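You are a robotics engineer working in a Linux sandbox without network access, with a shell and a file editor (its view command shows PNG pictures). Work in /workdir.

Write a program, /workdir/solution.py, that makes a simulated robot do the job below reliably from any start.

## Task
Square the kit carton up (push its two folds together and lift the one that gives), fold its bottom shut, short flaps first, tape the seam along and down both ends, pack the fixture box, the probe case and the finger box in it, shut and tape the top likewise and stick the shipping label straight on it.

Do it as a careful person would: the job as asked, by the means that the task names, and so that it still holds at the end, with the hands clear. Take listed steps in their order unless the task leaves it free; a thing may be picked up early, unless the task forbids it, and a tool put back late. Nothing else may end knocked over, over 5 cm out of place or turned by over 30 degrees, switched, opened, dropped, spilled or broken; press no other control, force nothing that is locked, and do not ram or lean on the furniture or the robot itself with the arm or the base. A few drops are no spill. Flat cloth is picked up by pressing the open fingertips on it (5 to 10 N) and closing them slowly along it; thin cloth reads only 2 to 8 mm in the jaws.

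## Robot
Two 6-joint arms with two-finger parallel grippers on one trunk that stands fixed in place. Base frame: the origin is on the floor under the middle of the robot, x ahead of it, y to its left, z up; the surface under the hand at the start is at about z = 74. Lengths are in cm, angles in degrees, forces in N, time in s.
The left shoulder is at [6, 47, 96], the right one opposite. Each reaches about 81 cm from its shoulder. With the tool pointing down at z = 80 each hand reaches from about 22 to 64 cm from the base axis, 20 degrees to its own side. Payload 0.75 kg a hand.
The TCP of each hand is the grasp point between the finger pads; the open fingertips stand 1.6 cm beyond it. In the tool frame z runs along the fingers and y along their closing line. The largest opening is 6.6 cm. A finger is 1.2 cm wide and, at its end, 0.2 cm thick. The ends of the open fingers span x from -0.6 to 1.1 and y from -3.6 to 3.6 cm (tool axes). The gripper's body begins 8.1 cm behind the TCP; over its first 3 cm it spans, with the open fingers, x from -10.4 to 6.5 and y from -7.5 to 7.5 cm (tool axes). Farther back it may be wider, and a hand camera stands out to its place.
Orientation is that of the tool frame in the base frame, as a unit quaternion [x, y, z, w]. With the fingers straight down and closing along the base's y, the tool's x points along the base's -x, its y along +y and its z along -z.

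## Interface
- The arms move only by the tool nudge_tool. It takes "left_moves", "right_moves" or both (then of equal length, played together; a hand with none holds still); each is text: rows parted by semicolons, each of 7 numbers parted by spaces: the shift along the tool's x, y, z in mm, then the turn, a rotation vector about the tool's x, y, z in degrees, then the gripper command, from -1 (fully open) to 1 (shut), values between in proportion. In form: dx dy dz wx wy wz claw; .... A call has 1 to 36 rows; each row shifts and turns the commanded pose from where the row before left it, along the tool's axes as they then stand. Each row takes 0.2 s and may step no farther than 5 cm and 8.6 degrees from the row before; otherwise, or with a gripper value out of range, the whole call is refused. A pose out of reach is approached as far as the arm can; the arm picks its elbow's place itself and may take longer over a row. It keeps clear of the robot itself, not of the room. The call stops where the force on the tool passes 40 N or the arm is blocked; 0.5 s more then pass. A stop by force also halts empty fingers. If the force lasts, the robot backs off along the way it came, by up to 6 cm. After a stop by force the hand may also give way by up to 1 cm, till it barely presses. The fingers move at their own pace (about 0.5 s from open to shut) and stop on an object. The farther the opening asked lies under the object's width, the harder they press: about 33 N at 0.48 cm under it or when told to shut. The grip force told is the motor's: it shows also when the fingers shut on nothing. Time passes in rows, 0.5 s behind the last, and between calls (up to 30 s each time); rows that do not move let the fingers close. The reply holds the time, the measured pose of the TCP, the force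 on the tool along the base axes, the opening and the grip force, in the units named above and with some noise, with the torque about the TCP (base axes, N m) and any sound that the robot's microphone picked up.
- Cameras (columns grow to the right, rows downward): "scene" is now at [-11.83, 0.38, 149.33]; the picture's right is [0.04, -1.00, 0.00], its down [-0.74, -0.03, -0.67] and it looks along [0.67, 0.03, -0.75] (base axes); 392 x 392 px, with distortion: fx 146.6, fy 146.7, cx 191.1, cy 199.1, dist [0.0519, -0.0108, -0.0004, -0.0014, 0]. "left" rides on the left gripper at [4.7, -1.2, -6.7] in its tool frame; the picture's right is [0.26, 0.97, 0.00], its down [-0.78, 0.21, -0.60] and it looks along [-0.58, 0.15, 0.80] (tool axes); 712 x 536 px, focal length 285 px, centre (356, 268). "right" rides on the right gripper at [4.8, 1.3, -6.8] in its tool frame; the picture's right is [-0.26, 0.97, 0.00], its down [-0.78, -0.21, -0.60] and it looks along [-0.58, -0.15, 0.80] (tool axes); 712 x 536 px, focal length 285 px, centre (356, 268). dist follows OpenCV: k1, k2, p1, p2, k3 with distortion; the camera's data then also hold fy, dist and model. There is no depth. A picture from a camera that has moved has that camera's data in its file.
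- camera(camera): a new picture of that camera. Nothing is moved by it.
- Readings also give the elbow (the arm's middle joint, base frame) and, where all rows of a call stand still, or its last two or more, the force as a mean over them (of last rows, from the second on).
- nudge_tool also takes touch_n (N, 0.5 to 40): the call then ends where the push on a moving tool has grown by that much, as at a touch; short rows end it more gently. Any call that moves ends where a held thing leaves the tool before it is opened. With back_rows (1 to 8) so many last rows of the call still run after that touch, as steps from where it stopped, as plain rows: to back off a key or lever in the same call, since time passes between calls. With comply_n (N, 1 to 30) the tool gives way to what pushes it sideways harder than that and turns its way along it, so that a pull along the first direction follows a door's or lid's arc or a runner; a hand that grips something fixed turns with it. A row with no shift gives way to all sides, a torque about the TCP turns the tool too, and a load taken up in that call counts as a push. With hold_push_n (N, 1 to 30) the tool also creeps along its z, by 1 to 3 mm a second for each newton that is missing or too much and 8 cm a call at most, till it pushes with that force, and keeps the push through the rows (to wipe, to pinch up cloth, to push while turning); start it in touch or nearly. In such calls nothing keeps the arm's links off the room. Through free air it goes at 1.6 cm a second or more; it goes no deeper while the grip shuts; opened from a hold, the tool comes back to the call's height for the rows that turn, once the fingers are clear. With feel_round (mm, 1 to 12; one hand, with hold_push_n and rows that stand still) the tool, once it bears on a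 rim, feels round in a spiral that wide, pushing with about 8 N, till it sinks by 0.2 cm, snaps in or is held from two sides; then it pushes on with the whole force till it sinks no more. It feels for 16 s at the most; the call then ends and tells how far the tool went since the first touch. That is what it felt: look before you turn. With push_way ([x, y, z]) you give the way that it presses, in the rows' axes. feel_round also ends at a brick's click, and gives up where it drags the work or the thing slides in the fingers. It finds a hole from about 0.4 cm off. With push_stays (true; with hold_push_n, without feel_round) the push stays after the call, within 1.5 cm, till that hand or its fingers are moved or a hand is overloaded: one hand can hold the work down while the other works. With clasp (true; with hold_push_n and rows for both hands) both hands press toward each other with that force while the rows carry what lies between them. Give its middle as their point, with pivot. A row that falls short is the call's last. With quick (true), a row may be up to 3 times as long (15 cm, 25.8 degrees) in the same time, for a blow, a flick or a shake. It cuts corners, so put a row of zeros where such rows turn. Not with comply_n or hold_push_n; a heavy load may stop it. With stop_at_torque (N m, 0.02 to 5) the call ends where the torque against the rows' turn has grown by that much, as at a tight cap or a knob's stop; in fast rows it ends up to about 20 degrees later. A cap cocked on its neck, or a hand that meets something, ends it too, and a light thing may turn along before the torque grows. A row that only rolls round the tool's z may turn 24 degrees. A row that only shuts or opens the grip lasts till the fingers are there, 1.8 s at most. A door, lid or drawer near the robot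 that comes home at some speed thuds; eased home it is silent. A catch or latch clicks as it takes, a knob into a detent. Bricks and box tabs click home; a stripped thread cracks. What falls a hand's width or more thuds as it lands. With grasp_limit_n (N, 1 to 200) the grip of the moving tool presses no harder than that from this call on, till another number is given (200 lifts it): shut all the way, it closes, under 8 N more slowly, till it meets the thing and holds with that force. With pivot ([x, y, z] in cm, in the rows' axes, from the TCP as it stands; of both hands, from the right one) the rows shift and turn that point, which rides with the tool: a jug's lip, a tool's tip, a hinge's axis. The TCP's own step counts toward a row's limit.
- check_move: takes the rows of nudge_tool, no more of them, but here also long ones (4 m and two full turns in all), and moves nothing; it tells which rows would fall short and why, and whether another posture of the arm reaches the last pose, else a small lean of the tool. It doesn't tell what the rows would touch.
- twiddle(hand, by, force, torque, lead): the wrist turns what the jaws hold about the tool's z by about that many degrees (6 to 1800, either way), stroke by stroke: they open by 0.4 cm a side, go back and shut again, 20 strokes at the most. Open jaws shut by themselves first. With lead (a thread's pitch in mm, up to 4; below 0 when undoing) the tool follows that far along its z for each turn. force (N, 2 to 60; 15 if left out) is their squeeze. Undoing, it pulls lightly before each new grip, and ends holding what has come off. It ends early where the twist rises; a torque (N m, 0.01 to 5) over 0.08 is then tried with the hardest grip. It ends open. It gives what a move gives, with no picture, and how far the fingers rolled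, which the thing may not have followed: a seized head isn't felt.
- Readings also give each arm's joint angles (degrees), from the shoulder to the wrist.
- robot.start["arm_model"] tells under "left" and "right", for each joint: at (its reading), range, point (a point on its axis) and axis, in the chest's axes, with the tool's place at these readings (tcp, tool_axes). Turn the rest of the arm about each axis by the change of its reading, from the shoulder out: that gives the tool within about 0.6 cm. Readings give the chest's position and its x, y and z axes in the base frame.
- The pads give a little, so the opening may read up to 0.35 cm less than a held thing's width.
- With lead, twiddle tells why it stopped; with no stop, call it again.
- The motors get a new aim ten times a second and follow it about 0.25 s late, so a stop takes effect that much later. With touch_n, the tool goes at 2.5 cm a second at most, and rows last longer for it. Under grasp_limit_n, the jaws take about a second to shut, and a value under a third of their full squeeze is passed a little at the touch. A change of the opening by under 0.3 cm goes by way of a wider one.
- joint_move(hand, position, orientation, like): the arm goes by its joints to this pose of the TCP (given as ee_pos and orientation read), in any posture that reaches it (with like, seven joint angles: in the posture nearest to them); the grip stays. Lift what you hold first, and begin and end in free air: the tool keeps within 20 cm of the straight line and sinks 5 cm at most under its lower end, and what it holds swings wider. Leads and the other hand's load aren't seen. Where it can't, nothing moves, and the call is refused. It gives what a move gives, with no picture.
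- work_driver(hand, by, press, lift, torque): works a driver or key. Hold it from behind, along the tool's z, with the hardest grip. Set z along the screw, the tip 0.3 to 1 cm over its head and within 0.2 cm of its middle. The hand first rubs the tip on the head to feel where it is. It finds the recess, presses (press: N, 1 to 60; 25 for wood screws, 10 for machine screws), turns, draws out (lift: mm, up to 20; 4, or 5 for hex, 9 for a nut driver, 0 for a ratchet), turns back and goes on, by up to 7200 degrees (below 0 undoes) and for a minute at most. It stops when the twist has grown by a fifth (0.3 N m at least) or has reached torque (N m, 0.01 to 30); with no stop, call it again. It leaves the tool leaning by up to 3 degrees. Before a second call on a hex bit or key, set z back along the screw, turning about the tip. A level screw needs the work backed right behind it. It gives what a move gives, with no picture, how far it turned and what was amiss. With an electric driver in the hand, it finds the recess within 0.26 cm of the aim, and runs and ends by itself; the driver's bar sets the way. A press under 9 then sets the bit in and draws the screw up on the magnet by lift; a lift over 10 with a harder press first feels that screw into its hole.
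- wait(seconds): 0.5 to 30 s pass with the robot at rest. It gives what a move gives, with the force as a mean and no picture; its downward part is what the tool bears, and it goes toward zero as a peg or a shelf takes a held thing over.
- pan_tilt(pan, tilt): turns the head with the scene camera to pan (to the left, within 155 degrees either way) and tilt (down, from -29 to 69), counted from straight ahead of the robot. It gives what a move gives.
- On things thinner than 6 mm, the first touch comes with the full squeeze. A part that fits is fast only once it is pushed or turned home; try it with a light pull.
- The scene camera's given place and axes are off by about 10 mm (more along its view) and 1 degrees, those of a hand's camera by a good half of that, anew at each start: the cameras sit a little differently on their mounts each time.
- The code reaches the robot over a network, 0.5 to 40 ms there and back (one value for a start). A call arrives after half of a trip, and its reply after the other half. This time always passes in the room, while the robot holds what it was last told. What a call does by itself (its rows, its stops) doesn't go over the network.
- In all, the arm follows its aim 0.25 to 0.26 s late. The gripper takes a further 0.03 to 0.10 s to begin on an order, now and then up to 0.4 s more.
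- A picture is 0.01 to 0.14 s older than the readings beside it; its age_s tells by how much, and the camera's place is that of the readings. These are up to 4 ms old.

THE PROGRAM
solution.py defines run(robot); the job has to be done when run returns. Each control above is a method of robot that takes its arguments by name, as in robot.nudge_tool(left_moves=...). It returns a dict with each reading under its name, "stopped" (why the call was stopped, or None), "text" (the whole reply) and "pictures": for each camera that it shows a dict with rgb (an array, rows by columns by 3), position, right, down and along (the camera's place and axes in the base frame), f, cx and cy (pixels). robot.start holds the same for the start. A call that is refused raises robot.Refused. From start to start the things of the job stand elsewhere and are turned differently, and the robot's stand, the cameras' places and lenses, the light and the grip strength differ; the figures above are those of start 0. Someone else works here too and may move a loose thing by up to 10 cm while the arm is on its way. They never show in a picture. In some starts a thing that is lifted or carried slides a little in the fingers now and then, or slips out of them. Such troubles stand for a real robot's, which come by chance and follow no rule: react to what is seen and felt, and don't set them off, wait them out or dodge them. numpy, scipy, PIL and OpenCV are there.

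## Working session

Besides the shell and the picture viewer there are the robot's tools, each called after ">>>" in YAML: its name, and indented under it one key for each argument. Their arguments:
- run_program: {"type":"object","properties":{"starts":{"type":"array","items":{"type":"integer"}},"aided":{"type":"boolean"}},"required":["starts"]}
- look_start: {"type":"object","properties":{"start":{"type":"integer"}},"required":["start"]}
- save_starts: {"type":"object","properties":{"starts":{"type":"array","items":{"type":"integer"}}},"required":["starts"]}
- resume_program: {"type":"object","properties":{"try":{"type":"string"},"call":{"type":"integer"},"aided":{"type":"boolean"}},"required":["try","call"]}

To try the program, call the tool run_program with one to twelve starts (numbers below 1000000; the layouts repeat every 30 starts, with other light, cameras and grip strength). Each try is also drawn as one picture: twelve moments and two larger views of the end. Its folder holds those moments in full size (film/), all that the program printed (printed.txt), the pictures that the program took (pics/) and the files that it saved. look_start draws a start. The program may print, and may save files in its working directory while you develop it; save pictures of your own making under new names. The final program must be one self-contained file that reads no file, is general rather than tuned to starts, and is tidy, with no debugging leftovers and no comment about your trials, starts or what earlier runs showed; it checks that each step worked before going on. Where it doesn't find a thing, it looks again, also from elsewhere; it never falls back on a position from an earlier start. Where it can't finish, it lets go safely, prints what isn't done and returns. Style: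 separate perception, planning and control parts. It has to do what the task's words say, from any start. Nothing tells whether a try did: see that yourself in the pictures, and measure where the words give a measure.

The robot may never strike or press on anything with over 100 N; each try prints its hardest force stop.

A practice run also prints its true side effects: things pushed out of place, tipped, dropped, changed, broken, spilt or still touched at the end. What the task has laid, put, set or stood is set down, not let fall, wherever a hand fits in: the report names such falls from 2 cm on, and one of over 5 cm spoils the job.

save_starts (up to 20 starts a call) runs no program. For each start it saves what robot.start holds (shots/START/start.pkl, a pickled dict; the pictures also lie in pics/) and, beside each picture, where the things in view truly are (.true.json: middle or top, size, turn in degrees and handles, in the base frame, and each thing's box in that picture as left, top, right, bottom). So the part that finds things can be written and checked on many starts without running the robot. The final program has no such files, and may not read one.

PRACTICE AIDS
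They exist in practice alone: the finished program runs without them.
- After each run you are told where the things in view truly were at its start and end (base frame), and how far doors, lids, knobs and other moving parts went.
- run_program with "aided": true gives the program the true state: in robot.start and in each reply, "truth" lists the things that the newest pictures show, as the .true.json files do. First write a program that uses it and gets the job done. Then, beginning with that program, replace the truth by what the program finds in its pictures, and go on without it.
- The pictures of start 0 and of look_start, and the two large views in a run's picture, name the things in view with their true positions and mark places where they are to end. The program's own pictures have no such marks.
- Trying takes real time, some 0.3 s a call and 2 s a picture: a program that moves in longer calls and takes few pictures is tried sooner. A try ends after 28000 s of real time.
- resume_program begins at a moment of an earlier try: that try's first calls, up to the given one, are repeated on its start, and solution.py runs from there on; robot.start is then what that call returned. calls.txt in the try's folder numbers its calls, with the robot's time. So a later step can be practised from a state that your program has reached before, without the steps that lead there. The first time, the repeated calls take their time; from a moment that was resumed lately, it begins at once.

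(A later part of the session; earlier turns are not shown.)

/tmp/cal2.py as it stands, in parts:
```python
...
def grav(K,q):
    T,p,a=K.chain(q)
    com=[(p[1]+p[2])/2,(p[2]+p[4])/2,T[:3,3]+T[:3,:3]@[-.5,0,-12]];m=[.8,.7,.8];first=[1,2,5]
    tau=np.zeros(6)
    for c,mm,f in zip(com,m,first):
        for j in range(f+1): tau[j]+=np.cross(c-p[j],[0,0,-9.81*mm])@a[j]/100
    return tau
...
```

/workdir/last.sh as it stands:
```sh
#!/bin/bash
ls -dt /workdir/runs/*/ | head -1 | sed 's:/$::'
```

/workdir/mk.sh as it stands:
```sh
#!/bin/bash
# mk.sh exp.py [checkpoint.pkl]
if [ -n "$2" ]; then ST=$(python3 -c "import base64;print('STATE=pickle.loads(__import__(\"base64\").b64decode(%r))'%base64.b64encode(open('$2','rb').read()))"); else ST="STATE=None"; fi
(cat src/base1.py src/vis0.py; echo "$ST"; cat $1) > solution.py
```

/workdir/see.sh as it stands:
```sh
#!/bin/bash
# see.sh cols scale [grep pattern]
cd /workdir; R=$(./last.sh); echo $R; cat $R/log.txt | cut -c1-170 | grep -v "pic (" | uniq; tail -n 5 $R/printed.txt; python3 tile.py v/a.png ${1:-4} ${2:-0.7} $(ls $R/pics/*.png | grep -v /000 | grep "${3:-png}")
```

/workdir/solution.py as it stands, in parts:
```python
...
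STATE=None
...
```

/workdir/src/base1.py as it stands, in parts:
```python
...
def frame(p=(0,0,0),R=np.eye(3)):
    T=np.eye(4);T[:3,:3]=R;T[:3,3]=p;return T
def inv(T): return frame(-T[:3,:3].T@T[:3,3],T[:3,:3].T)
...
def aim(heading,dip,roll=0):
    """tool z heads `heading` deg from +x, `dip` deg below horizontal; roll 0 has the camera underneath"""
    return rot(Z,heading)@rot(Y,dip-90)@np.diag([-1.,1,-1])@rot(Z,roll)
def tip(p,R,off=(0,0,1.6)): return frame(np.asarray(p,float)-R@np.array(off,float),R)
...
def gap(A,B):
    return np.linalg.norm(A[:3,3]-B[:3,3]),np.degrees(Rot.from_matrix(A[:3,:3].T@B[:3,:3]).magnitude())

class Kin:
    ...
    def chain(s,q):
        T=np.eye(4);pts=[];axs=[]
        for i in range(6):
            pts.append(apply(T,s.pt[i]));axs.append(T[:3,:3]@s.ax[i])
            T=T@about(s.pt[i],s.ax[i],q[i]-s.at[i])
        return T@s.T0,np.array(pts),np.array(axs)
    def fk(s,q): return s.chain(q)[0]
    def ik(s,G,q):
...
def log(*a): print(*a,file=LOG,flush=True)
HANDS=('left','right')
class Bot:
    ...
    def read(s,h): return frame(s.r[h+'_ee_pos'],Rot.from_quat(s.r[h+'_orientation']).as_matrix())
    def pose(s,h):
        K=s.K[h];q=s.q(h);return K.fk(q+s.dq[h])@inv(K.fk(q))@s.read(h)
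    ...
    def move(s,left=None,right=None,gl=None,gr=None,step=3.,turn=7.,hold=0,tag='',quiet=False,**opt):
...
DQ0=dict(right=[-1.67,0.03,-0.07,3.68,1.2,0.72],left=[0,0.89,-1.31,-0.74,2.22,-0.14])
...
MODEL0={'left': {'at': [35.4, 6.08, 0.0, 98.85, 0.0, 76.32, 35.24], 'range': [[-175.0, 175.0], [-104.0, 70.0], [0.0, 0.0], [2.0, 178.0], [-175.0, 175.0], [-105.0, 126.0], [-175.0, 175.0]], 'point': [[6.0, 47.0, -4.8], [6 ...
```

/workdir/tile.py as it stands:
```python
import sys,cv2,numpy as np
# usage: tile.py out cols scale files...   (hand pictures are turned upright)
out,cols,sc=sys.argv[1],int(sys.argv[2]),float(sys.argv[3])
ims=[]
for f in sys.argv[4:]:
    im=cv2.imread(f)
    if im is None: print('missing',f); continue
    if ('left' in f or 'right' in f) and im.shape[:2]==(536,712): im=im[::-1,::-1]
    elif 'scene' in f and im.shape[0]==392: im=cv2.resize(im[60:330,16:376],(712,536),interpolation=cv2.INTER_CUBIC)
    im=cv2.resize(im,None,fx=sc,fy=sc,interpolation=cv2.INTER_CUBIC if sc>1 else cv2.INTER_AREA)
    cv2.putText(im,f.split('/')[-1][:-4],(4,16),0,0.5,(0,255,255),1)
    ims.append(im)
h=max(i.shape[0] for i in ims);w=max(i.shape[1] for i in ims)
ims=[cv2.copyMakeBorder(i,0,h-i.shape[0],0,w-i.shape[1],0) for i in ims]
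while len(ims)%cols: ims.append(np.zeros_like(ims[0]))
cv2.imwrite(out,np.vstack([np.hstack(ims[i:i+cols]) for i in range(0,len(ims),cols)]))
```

```bash
cd /workdir; cat > /tmp/k.py <<'E'
import os,sys;os.chdir('/tmp')
exec(open('/workdir/src/base1.py').read());exec(open('/workdir/src/vis0.py').read())
exec(open('/tmp/cal2.py').read().split('import sys')[1].split('for run')[0])
for run in sys.argv[1:]:
  L=pickle.load(open('/workdir/runs/%s/log.pkl'%run,'rb'))
  for hand in HANDS:
    K=Kin(MODEL0[hand],np.array([0,0,96.]));E=[];TAU=[];S=[];G=[];A=[];FF=[];JJ=[]
    st0=L['start'];R0=frame(st0[hand+'_ee_pos'],Rot.from_quat(st0[hand+'_orientation']).as_matrix())
    for h,q0,Q,q,st,tag,F,M,R in L['lag']:
        if h!=hand or st or tag=='hold' or len(Q)<2: continue
        q=K.ik(R,q)[0]
        T,p,a=K.chain(q);J=np.r_[np.cross(a,T[:3,3]-p).T,a.T]
        Jm=J.copy();Jm[:3]/=100
        E.append(Q[-1]-q);TAU.append(Jm.T@np.r_[F,M]);S.append(Q[-1]-Q[max(-len(Q),-4)]);G.append(grav(K,q));FF.append(np.r_[F,M]);JJ.append(Jm)
        d=T[:3,3]-R0[:3,3];W=np.eye(6);W[:3,3:]=np.cross(np.eye(3),d).T*np.pi/180;W[3:,3:]*=np.pi/180
        A.append(np.degrees(np.linalg.solve(J,W)))
    E,TAU,S,G,A,FF,JJ=map(np.array,(E,TAU,S,G,A,FF,JJ));m=abs(S)>1.2;sg=np.sign(S)
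    f=lambda x:((E+A@x[:6]-sg*(x[6:12]+np.r_[0,x[12:14],0,0,0]*abs(G))-np.r_[0,x[14:18],0]*G)*m)
    s=least_squares(lambda x:f(x).ravel(),np.zeros(18));x=s.x
    print(run,hand,'offset',x[:6],'to exact down',Rot.from_matrix(np.diag([-1.,1,-1])@R0[:3,:3].T).as_rotvec(degrees=True),'\n fric',x[6:14],'sag',x[14:],'sd',np.sqrt((f(x)**2).sum(0)/m.sum(0)))
    E2=E+A@x[:6]
    for j in range(6):
        B=np.c_[np.radians(E2[:,j]),G[:,j]];y=np.linalg.lstsq(B,TAU[:,j],rcond=None)[0];print('   j',j,y,'sd %.2f of %.2f'%(np.std(B@y-TAU[:,j]),np.std(TAU[:,j])),end=';')
    # force-only least squares model
    def g(k): return np.array([np.linalg.lstsq(J[:3].T,-k[:6]*np.radians(e)+np.r_[0,k[6:8],0,0,0]*gg,rcond=None)[0] for J,e,gg in zip(JJ,E2,G)])-FF[:,:3]
    s=least_squares(lambda k:g(k).ravel(),np.r_[np.ones(6)*50,0,0]);print('\n   ls model',s.x,'sd',g(s.x).std(0),FF.std(0))
E
python3 /tmp/k.py 008_start0 008_start3
```

```text
008_start0 left offset [ 0.08 -0.15  0.48 -0.56 -0.98 -0.07] to exact down [-0.69 -1.03  0.11] 
 fric [0.31 0.16 0.11 0.22 0.22 0.4  0.1  0.14] sag [-0.16 -0.14 -1.04 -0.61] sd [0.17 0.14 0.21 0.3  0.21 0.34]
   j 0 [-39.49   0.  ] sd 0.43 of 0.49;   j 1 [-12.4    0.04] sd 0.76 of 0.77;   j 2 [-164.42   -0.35] sd 0.69 of 1.86;   j 3 [10.01  0.09] sd 0.21 of 0.22;   j 4 [61.82  0.7 ] sd 1.07 of 1.11;   j 5 [-4.04  0.21] sd 0.04 of 0.05;
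   ls model [    65.6      73.16    214.3     138.34     80.97 -37080.15     -0.13     -0.45] sd [2.03 1.39 1.54] [5.14 2.93 2.73 0.06 0.07 0.06]
008_start0 right offset [ 0.05  0.07  0.93  1.08 -0.77 -0.05] to exact down [ 1.15 -0.8  -0.23] 
 fric [ 0.37  0.16  0.62  0.22  0.24  0.32  0.09 -0.01] sag [-0.16 -0.16 -0.47 -0.23] sd [0.15 0.18 0.27 0.25 0.2  0.28]
   j 0 [-34.79   0.  ] sd 0.45 of 0.50;   j 1 [2.04 0.08] sd 0.69 of 0.71;   j 2 [-150.32   -0.35] sd 0.90 of 1.84;   j 3 [6.48 0.15] sd 0.24 of 0.24;   j 4 [77.15  0.38] sd 1.05 of 1.12;   j 5 [-4.61 -0.3 ] sd 0.04 of 0.05;
   ls model [   54.67    70.43   204.87   144.16    69.45 -5896.3     -0.13    -0.5 ] sd [2.4  1.88 1.73] [5.1  2.73 2.62 0.05 0.07 0.06]
008_start3 left offset [ 0.06 -0.18  0.62 -0.71 -0.98 -0.08] to exact down [-0.8  -0.92  0.23] 
 fric [0.34 0.21 0.31 0.26 0.22 0.52 0.09 0.08] sag [-0.17 -0.17 -1.14 -0.59] sd [0.21 0.18 0.31 0.34 0.3  0.32]
   j 0 [-35.96   0.  ] sd 0.42 of 0.47;   j 1 [-9.04  0.04] sd 0.65 of 0.66;   j 2 [-129.16   -0.33] sd 0.81 of 1.64;   j 3 [10.57  0.2 ] sd 0.20 of 0.21;   j 4 [70.23  0.53] sd 0.92 of 1.01;   j 5 [-4.46  0.29] sd 0.05 of 0.06;
   ls model [    45.54     62.09    167.      124.19     28.8  -60026.21     -0.14     -0.41] sd [2.3  1.48 1.67] [4.63 2.77 2.46 0.06 0.06 0.07]
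008_start3 right offset [-0.01  0.02  0.97  1.12 -0.76 -0.05] to exact down [ 1.03 -0.69 -0.34] 
 fric [ 0.35  0.18  0.67  0.29  0.19  0.43  0.09 -0.03] sag [-0.16 -0.13 -0.52 -0.67] sd [0.16 0.21 0.32 0.23 0.26 0.29]
   j 0 [-29.8   0. ] sd 0.46 of 0.50;   j 1 [-0.79  0.05] sd 0.59 of 0.59;   j 2 [-135.19   -0.28] sd 0.84 of 1.65;   j 3 [10.66  0.32] sd 0.21 of 0.22;   j 4 [89.76  1.  ] sd 0.94 of 1.05;   j 5 [-3.82 -0.78] sd 0.04 of 0.06;
   ls model [    36.67     66.8     193.92     67.81     84.02 -23655.57     -0.12     -0.45] sd [2.42 1.75 1.48] [4.85 2.47 2.23 0.05 0.07 0.06]
```

```bash
cd /workdir
cat > src/e3.py <<'E'
def run(robot):
    b=Bot(robot,DQ0,MODEL0,STATE)
    rng=np.random.default_rng(2);data=[]
    b.move(left=frame([40,35,100],aim(0,90)))
    h='right';K=b.K[h]
    for p,R in (([30,-20,74],aim(45,80)),([32,-5,74],aim(45,50))):
        G=tip(np.add(p,[0,0,10]),R)
        b.r=robot.joint_move(hand=h,position=[float(v) for v in G[:3,3]],orientation=[float(v) for v in Rot.from_matrix(R).as_quat()]);b.sent[h]=G;b.cmd[h]=b.pose(h)
        log(b.r['text'][-300:]);log('jm',b.read(h)[:3,3]-G[:3,3],gap(b.read(h),G))
        b.move(right=tip(np.add(p,[0,0,1]),R),gr=1,step=1)
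        b.move(right=tip(np.add(p,[0,0,-1.2]),R),step=.3)
        q0,_=K.ik(b.sent[h],b.q(h))
        for k in range(24):
            d=np.zeros(6);d[k//4]=[1,0,-1,0][k%4]*[1.5,.5,.7,2,1.5,4][k//4]
            B=K.fk(q0+d);D=inv(b.sent[h])@B;b.sent[h]=B
            row=' '.join('%.3f'%v for v in [*D[:3,3]*10,*Rot.from_matrix(D[:3,:3]).as_rotvec(degrees=True),1])
            b.r=robot.nudge_tool(right_moves=row+'; 0 0 0 0 0 0 1'*4)
            q=K.ik(b.read(h),b.q(h))[0]
            data.append((q0+d,q,b.r.get('right_mean force'),b.r['right_torque']))
            if k%2==0: log(k,q0+d-q,b.r.get('right_mean force'),b.r['right_torque'],b.read(h)[:3,3],b.r['stopped'])
        b.move(right=tip(np.add(p,[0,0,10]),R),step=1)
    pickle.dump(data,open('d.pkl','wb'))
E
./mk.sh src/e3.py
```

```text
(no output)
```

>>> run_program:
  starts: [0]
  aided: true

```text
start 0: the program ran to its end; ended at 92 s after 57 calls; force stops 2, the hardest at 46 N; side effects: none; picture: runs/009_start0/film.png
truly, at the start (base frame, cm): kit carton middle [48.0, 3.5, 74.2], turned -90.0 degrees; fixture box middle [37.5, 27.2, 76.2], turned -162.0 degrees; kit carton inside top [43.5, 3.5, 82.8], turned -90.0 degrees; probe case middle [48.6, 27.9, 75.4], turned -80.0 degrees; finger box middle [35.8, -29.9, 75.7], turned -81.0 degrees; shipping label middle [60.7, 31.7, 81.5], turned -107.0 degrees; kit carton back bottom flap middle [38.6, -13.5, 75.2], turned to 0.0 degrees (shut 90.0, open 0.0); kit carton back wall middle [48.0, -13.5, 75.2], turned to 178.0 degrees (shut 90.0, open 0.0); kit carton front bottom flap middle [38.6, 3.5, 74.2], turned to 0.0 degrees (shut 90.0, open 0.0); kit carton left bottom flap middle [39.0, 7.0, 74.9], turned to 0.0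 degrees (shut 90.0, open 0.0); kit carton left wall middle [48.0, 7.0, 74.9], turned to 2.0 degrees (shut 90.0, open 0.0); kit carton back top flap middle [57.4, -13.5, 75.2], turned to 0.0 degrees (shut 90.0, open 0.0); label feeder middle [63.2, 30.9, 77.7], turned -107.0 degrees; kit carton left top flap middle [57.0, 7.0, 74.9], turned to 0.0 degrees (shut 90.0, open 0.0); kit carton front top flap middle [57.4, 3.5, 74.2], turned to 0.0 degrees (shut 90.0, open 0.0); red tape gun middle [51.6, -42.4, 76.9], turned 26.0 degrees
truly, at the end (base frame, cm): kit carton middle [48.0, 3.5, 74.2], turned -90.0 degrees; fixture box middle [37.5, 27.2, 76.2], turned -162.0 degrees; kit carton inside top [43.5, 3.5, 82.8], turned -90.0 degrees; probe case middle [48.6, 27.9, 75.4], turned -80.0 degrees; finger box middle [35.8, -29.9, 75.7], turned -81.0 degrees; shipping label middle [60.7, 31.7, 81.5], turned -107.0 degrees; kit carton back bottom flap middle [38.6, -13.5, 75.2], turned to 0.0 degrees (shut 90.0, open 0.0); kit carton front bottom flap middle [38.6, 3.5, 74.2], turned to 0.0 degrees (shut 90.0, open 0.0); kit carton right bottom flap middle [39.0, -17.0, 74.5], turned to -0.0 degrees (shut 90.0, open 0.0); kit carton left bottom flap middle [39.0, 7.0, 74.9], turned to 0.0 degrees (shut 90.0, open 0.0); kit carton back wall middle [48.0, -13.5, 75.2], turned to 178.0 degrees (shut 90.0, open 0.0); kit carton left wall middle [48.0, 7.0, 74.9], turned to 2.0 degrees (shut 90.0, open 0.0); kit carton back top flap middle [57.4, -13.5, 75.2], turned to 0.0 degrees (shut 90.0, open 0.0); kit carton front top flap middle [57.4, 3.5, 74.2], turned to 0.0 degrees (shut 90.0, open 0.0); kit carton left top flap middle [57.0, 7.0, 74.9], turned to 0.0 degrees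 (shut 90.0, open 0.0); label feeder middle [63.2, 30.9, 77.7], turned -107.0 degrees
truly, parts that move: kit carton back bottom flap turns from 90 (shut) to 0 (open) degrees: 0 at the start, 0 to 0 on the way, 0 at the end; kit carton back wall turns from 90 (shut) to 0 (open) degrees: 178 at the start, 178 to 178 on the way, 178 at the end; kit carton front bottom flap turns from 90 (shut) to 0 (open) degrees: 0 at the start, 0 to 0 on the way, 0 at the end; kit carton left bottom flap turns from 90 (shut) to 0 (open) degrees: 0 at the start, 0 to 0 on the way, 0 at the end; kit carton left wall turns from 90 (shut) to 0 (open) degrees: 2 at the start, 2 to 2 on the way, 2 at the end; kit carton back top flap turns from 90 (shut) to 0 (open) degrees: 0 at the start, 0 to 0 on the way, 0 at the end; kit carton left top flap turns from 90 (shut) to 0 (open) degrees: 0 at the start, 0 to 0 on the way, 0 at the end; kit carton front top flap turns from 90 (shut) to 0 (open) degrees: 0 at the start, 0 to 0 on the way, 0 at the end
```

```bash
cd /workdir; R=$(./last.sh); grep -v "bb=" $R/log.txt | cut -c1-170; cat > /tmp/k.py <<E
import os,sys;os.chdir('/tmp')
exec(open('/workdir/src/base1.py').read());exec(open('/workdir/src/vis0.py').read())
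D=pickle.load(open('$R/d.pkl','rb'));K=Kin(MODEL0['right'],np.array([0,0,96.]))
for S in (D[:24],D[24:]):
    E=[];TAU=[]
    for qc,q,F,M in S:
        T,p,a=K.chain(q);J=np.r_[np.cross(a,T[:3,3]-p).T/100,a.T];E.append(np.radians(qc-q));TAU.append(J.T@np.r_[F,M])
    E=np.array(E);TAU=np.array(TAU)
    print(np.linalg.lstsq(np.c_[E,np.ones(len(E))],-TAU,rcond=None)[0].T.round())
E
python3 /tmp/k.py
```

```text
#1  l p[40.1 34.8 99.6] e[ 0.1 -0.2 -0.4] 0d F[ 6 -3  1] w6.61 g0 q[ 20   1 101   1  76  20]
rque: [-0.03, 0.03, -0.06]
right_gripper_width: 6.59
right_grasp_force: 0.1
right_joint angles: [49.2, 8.7, 0.0, 123.7, -1.3, 39.1, 5.4]
right_elbow: [13.05, -39.11, 124.94]
chest position: [-0.03, 0.0, 96.0]
chest axes: [[1.0, 0.0, 0.0], [0.0, 1.0, 0.0], [0.0, 0.0, 1.0]]
head pan, tilt: [2.5, 48.2]
jm [-0.32 -0.1  -0.8 ] (np.float64(0.8651731912553369), np.float64(1.4340920025078434))
#2  r p[ 29.8 -20.5  76.4] e[ 0.  -0.3 -0.1] 1d F[1 1 2] w0.00 g26 q[ 50  22 127  -5  21   4]
#3  r p[ 30.  -20.7  75.7] e[ 0.2 -0.5  1.3] 1d F[1 0 1] w0.00 g0 q[ 50  23 127  -6  20   5]
    ! stops so far: 1, the hardest at 46 N
    ! stopped in row 8 (right hand): the force on the tool passed its limit at 46 N (the readings are from after the stop); the commanded pose is now the measured one
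0 [-0.45  0.03 -0.07  1.84 -0.01 -1.98] [1.28, 0.46, 0.28] [-0.03, 0.04, 0.03] [ 29.05 -19.32  75.76] None
2 [-1.49  0.01 -0.08  0.76 -0.21 -0.83] [-2.82, 0.63, 1.69] [-0.02, -0.09, 0.02] [ 29.83 -20.12  75.72] None
4 [-0.21  0.53 -0.1   0.92  0.3  -0.96] [1.46, 0.83, 2.06] [-0.09, 0.08, -0.03] [ 29.83 -19.9   75.76] None
6 [-0.26 -0.45 -0.05  0.99 -0.19 -1.05] [1.34, 0.13, -3.01] [0.08, -0.04, -0.04] [ 29.75 -19.99  75.76] None
8 [-0.37  0.02  0.72  1.32 -0.29 -1.47] [2.81, 2.14, 1.59] [-0.08, 0.05, 0.01] [ 29.74 -19.96  75.76] None
10 [-0.31  0.06 -0.23  0.74 -0.56 -0.85] [-1.54, -2.96, 0.21] [0.05, 0.04, -0.06] [ 29.9  -19.74  75.91] None
12 [-0.47  0.02  0.05  1.64  0.2  -1.69] [2.78, 1.62, -0.09] [-0.09, 0.05, 0.12] [ 29.64 -19.65  75.79] None
14 [-0.41  0.06  0.03  0.67 -0.13 -0.83] [0.37, 0.25, 0.52] [-0.02, 0.07, -0.12] [ 29.9  -19.97  75.81] None
16 [-0.47  0.05  0.03  1.44  0.34 -1.54] [2.64, 1.83, -0.7] [0.16, -0.01, 0.01] [ 29.55 -20.16  75.73] None
18 [-0.45  0.05  0.05  0.72 -0.8  -0.71] [-0.51, -0.25, 0.03] [-0.05, 0.0, -0.03] [ 29.86 -19.58  75.85] None
20 [-0.44  0.12 -0.07  0.72  0.06 -0.4 ] [0.06, -0.08, 0.23] [0.01, -0.08, 0.11] [ 29.69 -19.82  75.81] None
22 [-0.52  0.06 -0.01  0.56  0.01 -0.55] [0.29, 0.94, 0.41] [-0.08, 0.04, -0.01] [ 29.65 -19.77  75.79] None
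#4  r p[ 29.4 -20.7  84.9] e[-0.4 -0.5 -0.7] 1d F[-1  0 -4] w0.01 g0 q[ 50   8 124  -5  38   4]
    ! stops so far: 1, the hardest at 46 N
_width: 0.01
right_grasp_force: 0.0
right_joint angles: [63.0, 19.5, 0.0, 118.3, -66.8, 13.1, 80.5]
right_elbow: [12.96, -33.03, 122.51]
chest position: [-0.03, 0.0, 96.0]
chest axes: [[1.0, 0.0, 0.0], [0.0, 1.0, 0.0], [0.0, 0.0, 1.0]]
head pan, tilt: [2.5, 48.2]
stops so far: 1, the hardest at 46 N
jm [-0.03 -0.82 -0.82] (np.float64(1.1590261911087967), np.float64(1.7333088038955504))
#5  r p[31.2 -6.4 75.8] e[-0.1 -0.7 -0.4] 1d F[-2 -6  7] w0.01 g1 q[  65   33  118 -132   14  143]
    ! stops so far: 1, the hardest at 46 N
#6  r p[31.3 -6.  75.8] e[-0.  -0.3  1.8] 1d F[-2 -2  2] w0.01 g0 q[  65   34  118 -137   15  148]
    ! stops so far: 2, the hardest at 46 N
    ! stopped in row 6 (right hand): the force on the tool passed its limit at 42 N (the readings are from after the stop); the commanded pose is now the measured one
0 [ 0.22  0.    0.02  0.55 -0.12 -0.3 ] [0.63, 0.65, -0.13] [0.05, -0.08, -0.04] [28.64 -4.5  75.71] None
2 [-0.41  0.03 -0.03  0.56 -0.09 -0.52] [-0.57, -1.17, 0.26] [-0.01, 0.03, -0.02] [30.35 -5.5  75.7 ] None
4 [ 0.35  0.52 -0.08  0.97 -0.1  -1.03] [-1.16, -3.18, 4.58] [-0.05, 0.05, -0.04] [29.79 -5.19 75.69] None
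6 [ 0.23 -0.54  0.1  -1.12 -0.04  1.24] [1.09, 1.26, -2.71] [0.03, -0.09, -0.09] [29.8  -5.2  75.65] None
8 [ 0.26  0.03  0.46  1.09 -0.31 -0.95] [2.33, 2.42, 1.7] [-0.04, 0.06, 0.01] [29.73 -5.23 75.67] None
10 [ 0.18 -0.03 -0.51  0.9  -0.   -0.42] [-1.79, -3.05, 1.18] [-0.02, -0.11, -0.03] [29.72 -4.97 75.75] None
12 [ 0.03  0.03  0.03 -0.49 -0.29  0.51] [1.01, 1.01, -0.25] [0.09, -0.07, -0.05] [29.76 -5.24 75.68] None
14 [ 0.05  0.06  0.01 -0.48 -0.18  0.07] [0.03, -0.48, 0.23] [0.07, 0.0, -0.1] [29.6  -4.95 75.79] None
16 [ 0.05  0.07 -0.02  0.21  0.09 -0.08] [0.48, 0.3, 0.34] [0.01, 0.12, -0.01] [29.99 -4.99 75.99] None
18 [ 0.29  0.12 -0.02  1.92 -0.8  -1.45] [1.78, 1.54, 1.87] [0.03, -0.15, -0.01] [29.52 -5.08 75.67] None
20 [ 0.19  0.11 -0.02  1.43 -0.22 -1.19] [1.17, 0.99, 0.72] [-0.02, 0.04, 0.02] [29.72 -5.02 75.82] None
22 [ 0.12  0.06 -0.02 -0.79 -0.21  0.43] [0.63, -0.75, -0.19] [0.0, 0.12, 0.06] [29.74 -5.17 75.72] None
#7  r p[31.3 -6.3 84.3] e[ 0.  -0.6 -1. ] 1d F[ 1  0 -3] w0.04 g0 q[ 65  20 118 -74  11  84]
    ! stops so far: 2, the hardest at 46 N
[[ 53.  -8.  -1.   4.   0.  -9.   0.]
 [-20.  87.  85.  19.  30.   9.  -0.]
 [  2.  24. 138.  34.  83.  10.   0.]
 [  7.   1.   7.  22.   1.  16.  -0.]
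 [  2. -10.  53.   7.  39.  -0.   0.]
 [ -2.   2.   3.  17.   0.  14.  -0.]]
[[ 30.  -5.   6. -22. -14. -24.   0.]
 [ 31. 125.  74.  35. -43.  31.  -0.]
 [  4.  15. 163.  49. -72.  45.  -0.]
 [ -2.   2.  10.  10.  -5.  10.  -0.]
 [-13.  -9. -31.  -9.  35.  -8.   0.]
 [ -0.   1.  -1.   6.  -2.   6.  -0.]]
```

```bash
cd /workdir
cat > src/p1_geometry.py <<'E'
import cv2
import numpy as np
from scipy.optimize import least_squares
from scipy.spatial.transform import Rotation

# ======================================================================================
# Geometry: poses are 4 x 4 matrices, lengths in cm, angles in degrees, forces in N
# ======================================================================================

X, Y, Z = np.eye(3)
HANDS = ("left", "right")


class Failure(Exception):
    """A step of the job could not be done."""


def unit(v):
    v = np.asarray(v, float)
    return v / np.linalg.norm(v)


def cos(angle):
    return np.cos(np.radians(angle))


def sin(angle):
    return np.sin(np.radians(angle))


def wrap(angle, period=360.0):
    return (angle + period / 2) % period - period / 2


def heading_of(v):
    return np.degrees(np.arctan2(v[1], v[0]))


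def rot(axis, angle):
    return cv2.Rodrigues(unit(axis) * np.radians(angle))[0]


def turn_of(R):
    """Rotation vector of a rotation matrix, in degrees."""
    return Rotation.from_matrix(R).as_rotvec(degrees=True)


def frame(p=(0, 0, 0), R=np.eye(3)):
    T = np.eye(4)
    T[:3, :3], T[:3, 3] = R, p
    return T


def twist(v):
    """Pose from a shift and a rotation vector."""
    return frame(v[:3], cv2.Rodrigues(np.radians(np.asarray(v[3:6], float)))[0])


def inv(T):
    return frame(-T[:3, :3].T @ T[:3, 3], T[:3, :3].T)


def apply(T, points):
    return np.asarray(points, float) @ T[:3, :3].T + T[:3, 3]


def shifted(T, by):
    return frame(by) @ T


def about(point, axis, angle):
    """The motion that turns things about a line."""
    R, point = rot(axis, angle), np.asarray(point, float)
    return frame(point - R @ point, R)


def between(A, B, s):
    turn = twist(np.r_[0, 0, 0, s * turn_of(A[:3, :3].T @ B[:3, :3])])
    return frame(A[:3, 3] + s * (B[:3, 3] - A[:3, 3]), A[:3, :3] @ turn[:3, :3])


def distance(A, B):
    """Shift and turn that part two poses."""
    return np.linalg.norm(A[:3, 3] - B[:3, 3]), np.linalg.norm(turn_of(A[:3, :3].T @ B[:3, :3]))


def pointing(heading, dip, roll=0.0):
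    """Tool axes: the fingers head that way and dip below the level; at roll 0 they close level."""
    return rot(Z, heading) @ rot(Y, dip - 90) @ np.diag([-1.0, 1.0, -1.0]) @ rot(Z, roll)


FINGERTIP = np.array([0.0, 0.0, 1.4])


def tip_at(point, R, part=FINGERTIP):
    """The tool pose with axes R that puts a part of the hand at the point."""
    return frame(np.asarray(point, float) - R @ np.asarray(part, float), R)


E
cat > src/p2_control.py <<'E'
# ======================================================================================
# Control: the arms' model and the motion commands
# ======================================================================================

JOINTS = [0, 1, 3, 4, 5, 6]
STIFFNESS = np.array([43, 265, 227, 10.4, 37, 10.4])  # N m per radian
FRICTION = np.array([0.35, 0.6, 0.6, 0.23, 0.22, 0.4])  # degrees that a moving joint trails
SAG = np.array([0, 0.16, 0.15, 0.8, 0.5, 0])  # degrees per N m of the arm's own weight
OPEN_WIDTH = 6.6


class Arm:
    """Kinematics, calibration and servo state of one arm. Its poses are true poses."""

    def __init__(self, name, start):
        model = start["arm_model"][name]
        chest = frame(start["chest position"], np.array(start["chest axes"]).T)
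        self.name = name
        self.side = 1 if name == "left" else -1
        self.rest = np.array(model["at"])[JOINTS]
        self.limits = np.array(model["range"])[JOINTS]
        self.points = apply(chest, np.array(model["point"])[JOINTS])
        self.axes = np.array([chest[:3, :3] @ unit(model["axis"][j]) for j in JOINTS])
        self.tool = chest @ frame(model["tcp"], Rotation.from_matrix(np.array(model["tool_axes"]).T).as_matrix())
        self.offset = np.zeros(6)  # true joint angles less their readings
        self.mount = np.eye(4)  # true place of the hand's camera, in the axes of its given place
        self.read(start)
        self.sent = self.reading  # the robot's commanded pose
        self.goal = self.pose
        self.goal_angles = self.angles
        self.push = np.zeros(3)  # force that the hand is to exert
        self.load = np.zeros(4)  # weight of what is held, and where it acts in the tool frame
        self.slack = np.zeros(6)  # way that each joint last moved
        self.trim = np.zeros(6)
        self.claw = -1.0

    def read(self, reply):
        def get(key):
            return np.array(reply[f"{self.name}_{key}"])
        self.reading = frame(get("ee_pos"), Rotation.from_quat(get("orientation")).as_matrix())
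        self.motors = get("joint angles")[JOINTS]
        self.force, self.width = get("force"), float(get("gripper_width"))

    @property
    def angles(self):
        return self.motors + self.offset

    @property
    def pose(self):
        return self.correction(self.motors, self.offset) @ self.reading

    def correction(self, motors, offset):
        return self.forward(motors + offset) @ inv(self.forward(motors))

    def chain(self, q):
        """Tool pose, and a point and the direction of each joint's axis."""
        T, points, axes = np.eye(4), np.empty((6, 3)), np.empty((6, 3))
        for j in range(6):
            points[j], axes[j] = apply(T, self.points[j]), T[:3, :3] @ self.axes[j]
            T = T @ about(self.points[j], self.axes[j], q[j] - self.rest[j])
        return T @ self.tool, points, axes

    def forward(self, q):
        return self.chain(q)[0]

    def inverse(self, goal, q):
        """Joint angles near q for a pose, and by how much they miss it."""
        for _ in range(40):
            T, points, axes = self.chain(q)
            miss = np.r_[goal[:3, 3] - T[:3, 3], 20 * np.radians(turn_of(goal[:3, :3] @ T[:3, :3].T))]
            if np.linalg.norm(miss) < 0.02:
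                break
            J = np.r_[np.cross(axes, T[:3, 3] - points).T, 20 * axes.T]
            step = np.degrees(np.linalg.solve(J.T @ J + 0.3 * np.eye(6), J.T @ miss))
            q = np.clip(q + step * min(1, 15 / abs(step).max()), *self.limits.T)
        return q, np.linalg.norm(miss)

    def lead(self, q, push):
        """How far the motors' aim must lie off q to bear weight and friction and exert the push."""
        T, points, axes = self.chain(q)

        def torques(point, force, last=5):
            return (np.cross(point - points, force) * axes).sum(1) / 100 * (np.arange(6) <= last)
        weight = (torques((points[1] + points[2]) / 2, 7.8 * Z, 1) + torques((points[2] + points[4]) / 2, 6.9 * Z, 2)
                  + torques(apply(T, [-0.5, 0, -12]), 7.8 * Z))
        outer = torques(apply(T, FINGERTIP), push) + torques(apply(T, self.load[1:]), self.load[0] * Z)
        return SAG * weight + np.degrees(outer / STIFFNESS) + FRICTION * self.slack + self.trim

    def row(self, goal, push):
        """Advances the goal and gives the row that commands it."""
        q, _ = self.inverse(goal, self.goal_angles)
        self.slack = np.clip(self.slack + (q - self.goal_angles) / 0.15, -1, 1)
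        self.goal, self.goal_angles, self.push = goal, q, push
        aim = self.forward(q - self.offset + self.lead(q, push))
        shift, turn = distance(self.sent, aim)
        step = inv(self.sent) @ between(self.sent, aim, min(1, 4.9 / (shift + 1e-9), 8.5 / (turn + 1e-9)))
        numbers = np.r_[10 * step[:3, 3], turn_of(step[:3, :3])].round(3)
        self.sent = self.sent @ twist(np.r_[numbers[:3] / 10, numbers[3:]])
        return " ".join(f"{v:.3f}" for v in [*numbers, self.claw])

    def restart(self):
        """Takes up the place where a stopped call left the hand."""
        self.sent, self.goal, self.goal_angles = self.reading, self.pose, self.angles
        self.push, self.slack, self.trim = np.zeros(3), np.zeros(6), np.zeros(6)


class Motion:
    """Moves the hands along paths of poses and keeps the readings up to date."""

    def __init__(self, robot):
        self.robot = robot
        self.arms = {name: Arm(name, robot.start) for name in HANDS}
        self.left, self.right = self.arms["left"], self.arms["right"]
        self.reply = robot.start

    def call(self, control, **arguments):
        self.reply = getattr(self.robot, control)(**arguments)
        for arm in self.arms.values():
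            arm.read(self.reply)
        return self.reply

    def synchronise(self, arm):
        """Makes the robot's commanded pose known, by commanding one outright. Needs free air."""
        arm.restart()
        self.call("joint_move", hand=arm.name, position=arm.sent[:3, 3].tolist(),
                  orientation=Rotation.from_matrix(arm.sent[:3, :3]).as_quat().tolist())

    def move(self, left=None, right=None, step=3.0, turn=6.0, rest=0, **options):
        """Plays the hands' paths together; gives False if the robot stopped on the way.

        A path is a waypoint or a list of them; a waypoint is a pose, or a pose and the force to exert there.
        """
        paths = {}
        for arm, path in ((self.left, left), (self.right, right)):
            if path is not None:
                path = path if isinstance(path, list) else [path]
                paths[arm] = [(arm.goal, arm.push)] + [w if isinstance(w, tuple) else (w, np.zeros(3)) for w in path]
        ticks = []
        for i in range(1, max(map(len, paths.values()))):
            legs = {arm: (path[min(i, len(path)) - 1], path[min(i, len(path) - 1)]) for arm, path in paths.items()}
            count = max(max(*np.divide(distance(A, B), (step, turn)), np.linalg.norm(np.subtract(f, g)) / 2.5)
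                        for (A, f), (B, g) in legs.values())
            for s in np.linspace(0, 1, max(1, int(np.ceil(count - 1e-6))) + 1)[1:]:
                ticks.append({arm: (between(A, B, s), (1 - s) * np.asarray(f) + s * np.asarray(g))
                              for arm, ((A, f), (B, g)) in legs.items()})
        ticks += ticks[-1:] * rest
        for first in range(0, len(ticks), 36):
            rows = {f"{arm.name}_moves": "; ".join(arm.row(*tick[arm]) for tick in ticks[first:first + 36])
                    for arm in paths}
            reply = self.call("nudge_tool", **rows, **options)
            if reply["stopped"] or "out of reach" in reply["text"]:
                for arm in paths:
                    arm.restart()
                return False
        return True

    def go(self, arm, path, **options):
        return self.move(**{arm.name: path}, **options)

    def set_opening(self, arm, width):
        """The opening that the fingers take with the hand's next move."""
        arm.claw = float(np.clip(1 - 2 * width / OPEN_WIDTH, -1, 1))

    def grip(self, arm, width, **options):
        self.set_opening(arm, width)
        self.go(arm, (arm.goal, arm.push), rest=3, **options)

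    def settle(self, *arms, within=0.2):
        """Trims out what the servo model misses, so that free hands stand at their goals."""
        for _ in range(4):
            off = [arm for arm in arms if max(np.divide(distance(arm.pose, arm.goal), (1, 5))) > within]
            if not off:
                return
            for arm in off:
                error = arm.goal_angles - arm.inverse(arm.pose, arm.goal_angles)[0]
                way = np.sign(error) * (abs(error) > 0.1)
                arm.trim += np.where(way * arm.slack < 0, 0.5, 1.0) * np.clip(error, -3, 3) * abs(way)
                arm.slack = np.where(way != 0, way, arm.slack)
            self.move(**{arm.name: arm.goal for arm in off}, rest=1)

    def picture(self, camera):
        return self.robot.camera(camera=camera)["pictures"][camera]


E
cat > src/dev.py <<'E'
import pickle,base64,sys
np.set_printoptions(precision=2, suppress=True, linewidth=200)
LOG=open('log.txt','w')
def log(*a): print(*a,file=LOG,flush=True)
class Spy:
    """wraps the robot: counts calls, keeps truth"""
    def __init__(s,robot,n=0): s.robot=robot;s.start=robot.start;s.n=n;s.truth=robot.start.get('truth',[]);s.Refused=robot.Refused;s.pics=[];s.m=None;s.verbose=True
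    def __getattr__(s,name):
        def f(**a):
            r=getattr(s.robot,name)(**a);s.n+=1;s.truth=r.get('truth',s.truth)
            if name=='camera':
                s.pics.append(dict(n=s.n,cam=a['camera'],pic=r['pictures'][a['camera']],truth=s.truth,pose={h:x.pose for h,x in s.m.arms.items()},reading={h:x.reading for h,x in s.m.arms.items()},motors={h:x.motors for h,x in s.m.arms.items()}))
            for l in r['text'].split('\n'):
                k=l.split(':')[0]
                if not (k.startswith(('left_','right_','chest','head','truth','taken','stops so')) or k=='t' or 'joints allow' in k): log('   #%d !'%s.n,l[:200])
            return r
        return f
    def T(s,name):
        for t in s.truth:
            if t['name']==name: return t
    def angles(s):
        o=[]
        for t in sorted(s.truth,key=lambda t:t['name']):
            if 'now' in t and (abs(t['now'])>.5): o.append('%s=%.0f'%(''.join(w[0] for w in t['name'].split()[2:] if w!='flap'),t['now']))
        for n in ('kit carton','red tape gun'):
            c=s.T(n)
            if c and (n!='red tape gun' or s.verbose=='gun'): o.append('%s%s y%.0f t%.0f'%(n[4],c['centre'],c['yaw'],c['tilt']))
        return ' '.join(o)
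def show(m,tag='',hands=HANDS):
    o='#%d %s'%(m.robot.n,tag)
    for h in hands:
        a=m.arms[h];P=a.pose
        o+=' %s p%s e%s %.0fd F%s w%.1f'%(h[0],P[:3,3].round(1),(P[:3,3]-a.goal[:3,3]).round(1),distance(P,a.goal)[1],a.force.round().astype(int),a.width)
    log(' '.join(o.split()),'|',m.robot.angles())
def pics(m,*cams):
    for c in cams: m.picture(c)
def checkpoint(m,name,**extra):
    pickle.dump(dict(n=m.robot.n,arms={h:a.__dict__ for h,a in m.arms.items()},extra=extra),open('ck_%s.pkl'%name,'wb'));log('CHECKPOINT',name,m.robot.n)
def begin(robot):
    spy=Spy(robot)
    if STATE:
        st=pickle.loads(base64.b64decode(STATE));spy.n=st['n'];m=Motion.__new__(Motion);m.robot=spy;m.arms={};m.reply=robot.start
        for h in HANDS: m.arms[h]=Arm.__new__(Arm);m.arms[h].__dict__.update(st['arms'][h]);m.arms[h].read(robot.start)
        m.left,m.right=m.arms['left'],m.arms['right'];m.extra=st['extra']
    else:
        m=Motion(spy)
        for h,a in m.arms.items(): a.offset=np.array(DQ0[h]);a.mount=twist(CAM0[h]);m.synchronise(a)
    spy.m=m
    return m
def finish(m): pickle.dump(m.robot.pics,open('pics.pkl','wb'))
DQ0=dict(right=[-1.67,0.03,-0.07,3.68,1.2,0.72],left=[0,0.89,-1.31,-0.74,2.22,-0.14])
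CAM0=dict(right=[0.08,0.02,-0.12,0.2,0.53,0.62],left=[-0.39,0.36,-1.55,-0.11,0.26,0.12])
E
cat > mk.sh <<'E'
#!/bin/bash
# mk.sh exp.py [checkpoint.pkl]
cd /workdir
if [ -n "$2" ]; then ST="STATE='$(base64 -w0 $2)'"; else ST="STATE=None"; fi
(cat src/p[0-9]*.py src/dev.py; echo "$ST"; cat $1) > solution.py
python3 -m py_compile solution.py
E
sed -i 's/cut -c1-170/cut -c1-230/' see.sh
cat > src/e2.py <<'E'
def run(robot):
    m=begin(robot);L,R=m.left,m.right
    RL=pointing(-90,75,0);RR=pointing(90,65)
    m.move(tip_at([48,19,86],RL),tip_at([48,-28.5,84],RR));show(m)
    m.move(tip_at([48,17.2,76.0],RL),tip_at([48,-27.2,76.0],RR),step=1.5);show(m)
    m.settle(L,R);show(m,'settled')
    low=[.6,0,1.4];front=[-.6,0,1.4]
    dn=-3*Z
    m.move((tip_at([48,17.2,74],RL,low),dn),(tip_at([48,-27.2,74],RR,low),dn),step=.5);show(m,'down')
    m.move((tip_at([48,16.6,74],RL,low),dn),(tip_at([48,-26.7,74],RR,low),dn),step=.3);show(m,'near')
    for f in (3,6,9):
        m.move((tip_at([48,16.6,74],RL,low),dn-f*Y),(tip_at([48,-26.7,74],RR,low),f*Y),step=.3);show(m,'sq%d'%f)
    pics(m,'right','left')
    checkpoint(m,'a')
    for a,f in ((2,9),(4,8),(7,6),(10,5),(15,4),(25,3),(40,2)):
        u=np.array([0,-cos(a),sin(a)])
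        m.move((L.goal,dn-f*Y),(tip_at(np.array([48,-8.5,74.3])+17.1*u,RR,front),f*Y+1*Z),step=.4);show(m,'a%d'%a)
    pics(m,'right','left','scene')
    checkpoint(m,'b')
E
./mk.sh src/e2.py
```

```text
(no output)
```

>>> run_program:
  starts: [0]
  aided: true

```text
start 0: the program ran to its end; ended at 23 s after 21 calls; force stops 0; side effects: pk carton is still touched; pk carton right is still touched; pk carton left is still touched; picture: runs/010_start0/film.png
truly, at the start (base frame, cm): kit carton middle [48.0, 3.5, 74.2], turned -90.0 degrees; fixture box middle [37.5, 27.2, 76.2], turned -162.0 degrees; kit carton inside top [43.5, 3.5, 82.8], turned -90.0 degrees; probe case middle [48.6, 27.9, 75.4], turned -80.0 degrees; finger box middle [35.8, -29.9, 75.7], turned -81.0 degrees; shipping label middle [60.7, 31.7, 81.5], turned -107.0 degrees; kit carton back bottom flap middle [38.6, -13.5, 75.2], turned to 0.0 degrees (shut 90.0, open 0.0); kit carton back wall middle [48.0, -13.5, 75.2], turned to 178.0 degrees (shut 90.0, open 0.0); kit carton front bottom flap middle [38.6, 3.5, 74.2], turned to 0.0 degrees (shut 90.0, open 0.0); kit carton left bottom flap middle [39.0, 7.0, 74.9], turned to 0.0 degrees (shut 90.0, open 0.0); kit carton left wall middle [48.0, 7.0, 74.9], turned to 2.0 degrees (shut 90.0, open 0.0); kit carton back top flap middle [57.4, -13.5, 75.2], turned to 0.0 degrees (shut 90.0, open 0.0); label feeder middle [63.2, 30.9, 77.7], turned -107.0 degrees; kit carton left top flap middle [57.0, 7.0, 74.9], turned to 0.0 degrees (shut 90.0, open 0.0); kit carton front top flap middle [57.4, 3.5, 74.2], turned to 0.0 degrees (shut 90.0, open 0.0); red tape gun middle [51.6, -42.4, 76.9], turned 26.0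 degrees
truly, at the end (base frame, cm): kit carton middle [48.4, 4.2, 77.4], turned -89.0 degrees; fixture box middle [37.5, 27.2, 76.2], turned -162.0 degrees; kit carton inside top [43.9, 6.5, 85.7], turned -89.0 degrees; probe case middle [48.6, 27.9, 75.4], turned -80.0 degrees; finger box middle [35.8, -29.9, 75.7], turned -81.0 degrees; shipping label middle [60.7, 31.7, 81.5], turned -107.0 degrees; kit carton left wall middle [48.4, 7.8, 77.1], turned to 2.0 degrees (shut 90.0, open 0.0); kit carton right wall middle [48.7, -15.5, 83.1], turned to 2.0 degrees (shut 90.0, open 0.0); kit carton left top flap middle [57.4, 7.9, 77.1], turned to 0.0 degrees (shut 90.0, open 0.0); kit carton left bottom flap middle [39.4, 7.7, 77.1], turned to 0.0 degrees (shut 90.0, open 0.0); kit carton right top flap middle [57.7, -15.3, 83.1], turned to -0.0 degrees (shut 90.0, open 0.0); kit carton back wall middle [48.6, -11.9, 82.9], turned to 178.0 degrees (shut 90.0, open 0.0); kit carton right bottom flap middle [39.7, -15.6, 83.1], turned to -0.0 degrees (shut 90.0, open 0.0); kit carton front top flap middle [57.8, 4.4, 77.4], turned to 0.0 degrees (shut 90.0, open 0.0); kit carton front bottom flap middle [39.1, 4.1, 77.4], turned to -0.0 degrees (shut 90.0, open 0.0); kit carton back top flap middle [58.0, -11.7, 82.9], turned to 0.0 degrees (shut 90.0, open 0.0)
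truly, parts that move: kit carton back bottom flap turns from 90 (shut) to 0 (open) degrees: 0 at the start, 0 to 0 on the way, 0 at the end; kit carton back wall turns from 90 (shut) to 0 (open) degrees: 178 at the start, 178 to 178 on the way, 178 at the end; kit carton front bottom flap turns from 90 (shut) to 0 (open) degrees: 0 at the start, 0 to 0 on the way, -0 at the end; kit carton left bottom flap turns from 90 (shut) to 0 (open) degrees: 0 at the start, 0 to 0 on the way, 0 at the end; kit carton left wall turns from 90 (shut) to 0 (open) degrees: 2 at the start, 2 to 2 on the way, 2 at the end; kit carton back top flap turns from 90 (shut) to 0 (open) degrees: 0 at the start, 0 to 0 on the way, 0 at the end; kit carton left top flap turns from 90 (shut) to 0 (open) degrees: 0 at the start, 0 to 0 on the way, 0 at the end; kit carton front top flap turns from 90 (shut) to 0 (open) degrees: 0 at the start, 0 to 0 on the way, 0 at the end
```

```bash
cd /workdir; ./see.sh 3 0.6
```

```text
/workdir/runs/010_start0
#3 l p[48. 19.4 87.4] e[-0. 0.1 0. ] 0d F[-8 3 0] w6.6 r p[ 48. -29.1 85.4] e[ 0. -0. 0.1] 0d F[-6 -2 0] w6.6 | bw=178 lw=2 c[48.0, 3.5, 74.2] y-90 t0
#4 l p[48.1 17.4 77.4] e[ 0.1 -0.1 0. ] 0d F[-6 5 2] w6.6 r p[ 47.9 -27.9 77.2] e[-0.1 -0.1 -0.1] 0d F[-5 -2 3] w6.6 | bw=178 lw=2 c[48.0, 3.5, 74.2] y-90 t0
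#4 settled l p[48.1 17.4 77.4] e[ 0.1 -0.1 0. ] 0d F[-6 5 2] w6.6 r p[ 47.9 -27.9 77.2] e[-0.1 -0.1 -0.1] 0d F[-5 -2 3] w6.6 | bw=178 lw=2 c[48.0, 3.5, 74.2] y-90 t0
#5 down l p[48. 17.2 75.6] e[0. 0.3 0.1] 1d F[-9 7 9] w6.6 r p[ 48. -27.6 75.8] e[ 0. -0.4 0.2] 1d F[-11 -5 13] w6.5 | bw=178 lw=2 c[48.0, 3.5, 74.2] y-90 t0
#6 near l p[48.1 17.2 75.5] e[0.1 0.8 0. ] 1d F[-12 9 9] w6.5 r p[ 48.1 -27.6 75.8] e[ 0.1 -0.8 0.2] 0d F[-11 -7 14] w6.5 | bw=178 lw=2 c[48.0, 3.5, 74.2] y-90 t0
#7 sq3 l p[48.1 16.5 75.6] e[0.1 0.2 0.1] 1d F[-7 12 5] w6.6 r p[ 47.9 -26.1 75.8] e[-0.1 0.6 0.3] 1d F[-7 -6 4] w6.6 | bw=178 lw=2 c[48.1, 3.8, 74.2] y-90 t0
#8 sq6 l p[48.1 16.5 75.6] e[0.1 0.1 0.1] 1d F[-6 19 8] w6.6 r p[ 48. -26.1 75.8] e[-0. 0.7 0.3] 2d F[ -5 -15 5] w6.6 | bw=178 lw=2 c[48.1, 3.8, 74.2] y-90 t0
#9 sq9 l p[48.1 16.5 75.6] e[0.1 0.1 0.1] 2d F[ 2 23 10] w6.6 r p[ 48.1 -26. 75.8] e[0.1 0.7 0.3] 2d F[ -5 -23 4] w6.6 | bw=178 lw=2 c[48.1, 3.8, 74.3] y-90 t0
CHECKPOINT a 11
#12 a2 l p[48.1 16.5 75.6] e[0.1 0.1 0.1] 2d F[ 2 23 10] w6.5 r p[ 48. -26. 76.] e[0. 0.7 0. ] 2d F[ 4 -20 -4] w6.6 | bw=178 lw=2 rw=2 c[48.1, 3.8, 74.3] y-90 t0
#13 a4 l p[48.1 16.5 75.6] e[0.1 0.1 0.1] 2d F[-4 23 10] w6.5 r p[ 48. -26.1 76.6] e[0. 0.6 0.1] 3d F[ 5 -17 -4] w6.6 | bw=178 lw=2 rw=2 c[48.2, 3.8, 74.5] y-90 t1
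#14 a7 l p[48.1 16.5 75.6] e[0.1 0.1 0.1] 2d F[-7 19 9] w6.5 r p[ 47.9 -26.1 77.6] e[-0.1 0.5 0.2] 3d F[ 0 -12 -4] w6.6 | bw=178 lw=2 rw=2 c[48.1, 3.8, 74.8] y-91 t3
#15 a10 l p[48.1 16.5 75.6] e[0.1 0.1 0.1] 2d F[-2 15 8] w6.5 r p[ 48. -26. 78.5] e[0. 0.5 0.2] 2d F[ 0 -11 -5] w6.6 | bw=178 lw=2 rw=2 c[48.2, 3.8, 75.0] y-90 t4
#16 a15 l p[48.1 16.5 75.6] e[0.1 0.1 0.1] 1d F[-5 14 9] w6.5 r p[ 48.2 -25.9 79.9] e[0.2 0.3 0.2] 2d F[ 0 -7 -3] w6.6 | bw=178 lw=2 rw=2 c[48.2, 3.8, 75.5] y-90 t6
#17 a25 l p[48.1 16.5 75.6] e[0.1 0.1 0.1] 1d F[-5 11 6] w6.6 r p[ 48.2 -25.4 82.7] e[ 0.2 -0.3 0.1] 2d F[ 0 -10 -4] w6.6 | bw=178 lw=2 rw=2 c[48.2, 4.0, 76.2] y-90 t10
#18 a40 l p[48.2 16.6 75.6] e[0.2 0.2 0.1] 1d F[-2 7 7] w6.6 r p[ 48.9 -24.6 86.4] e[ 0.9 -1.8 0.1] 2d F[ -1 -14 -1] w6.6 | bw=178 lw=2 rw=2 c[48.4, 4.2, 77.4] y-89 t15
CHECKPOINT b 21
```

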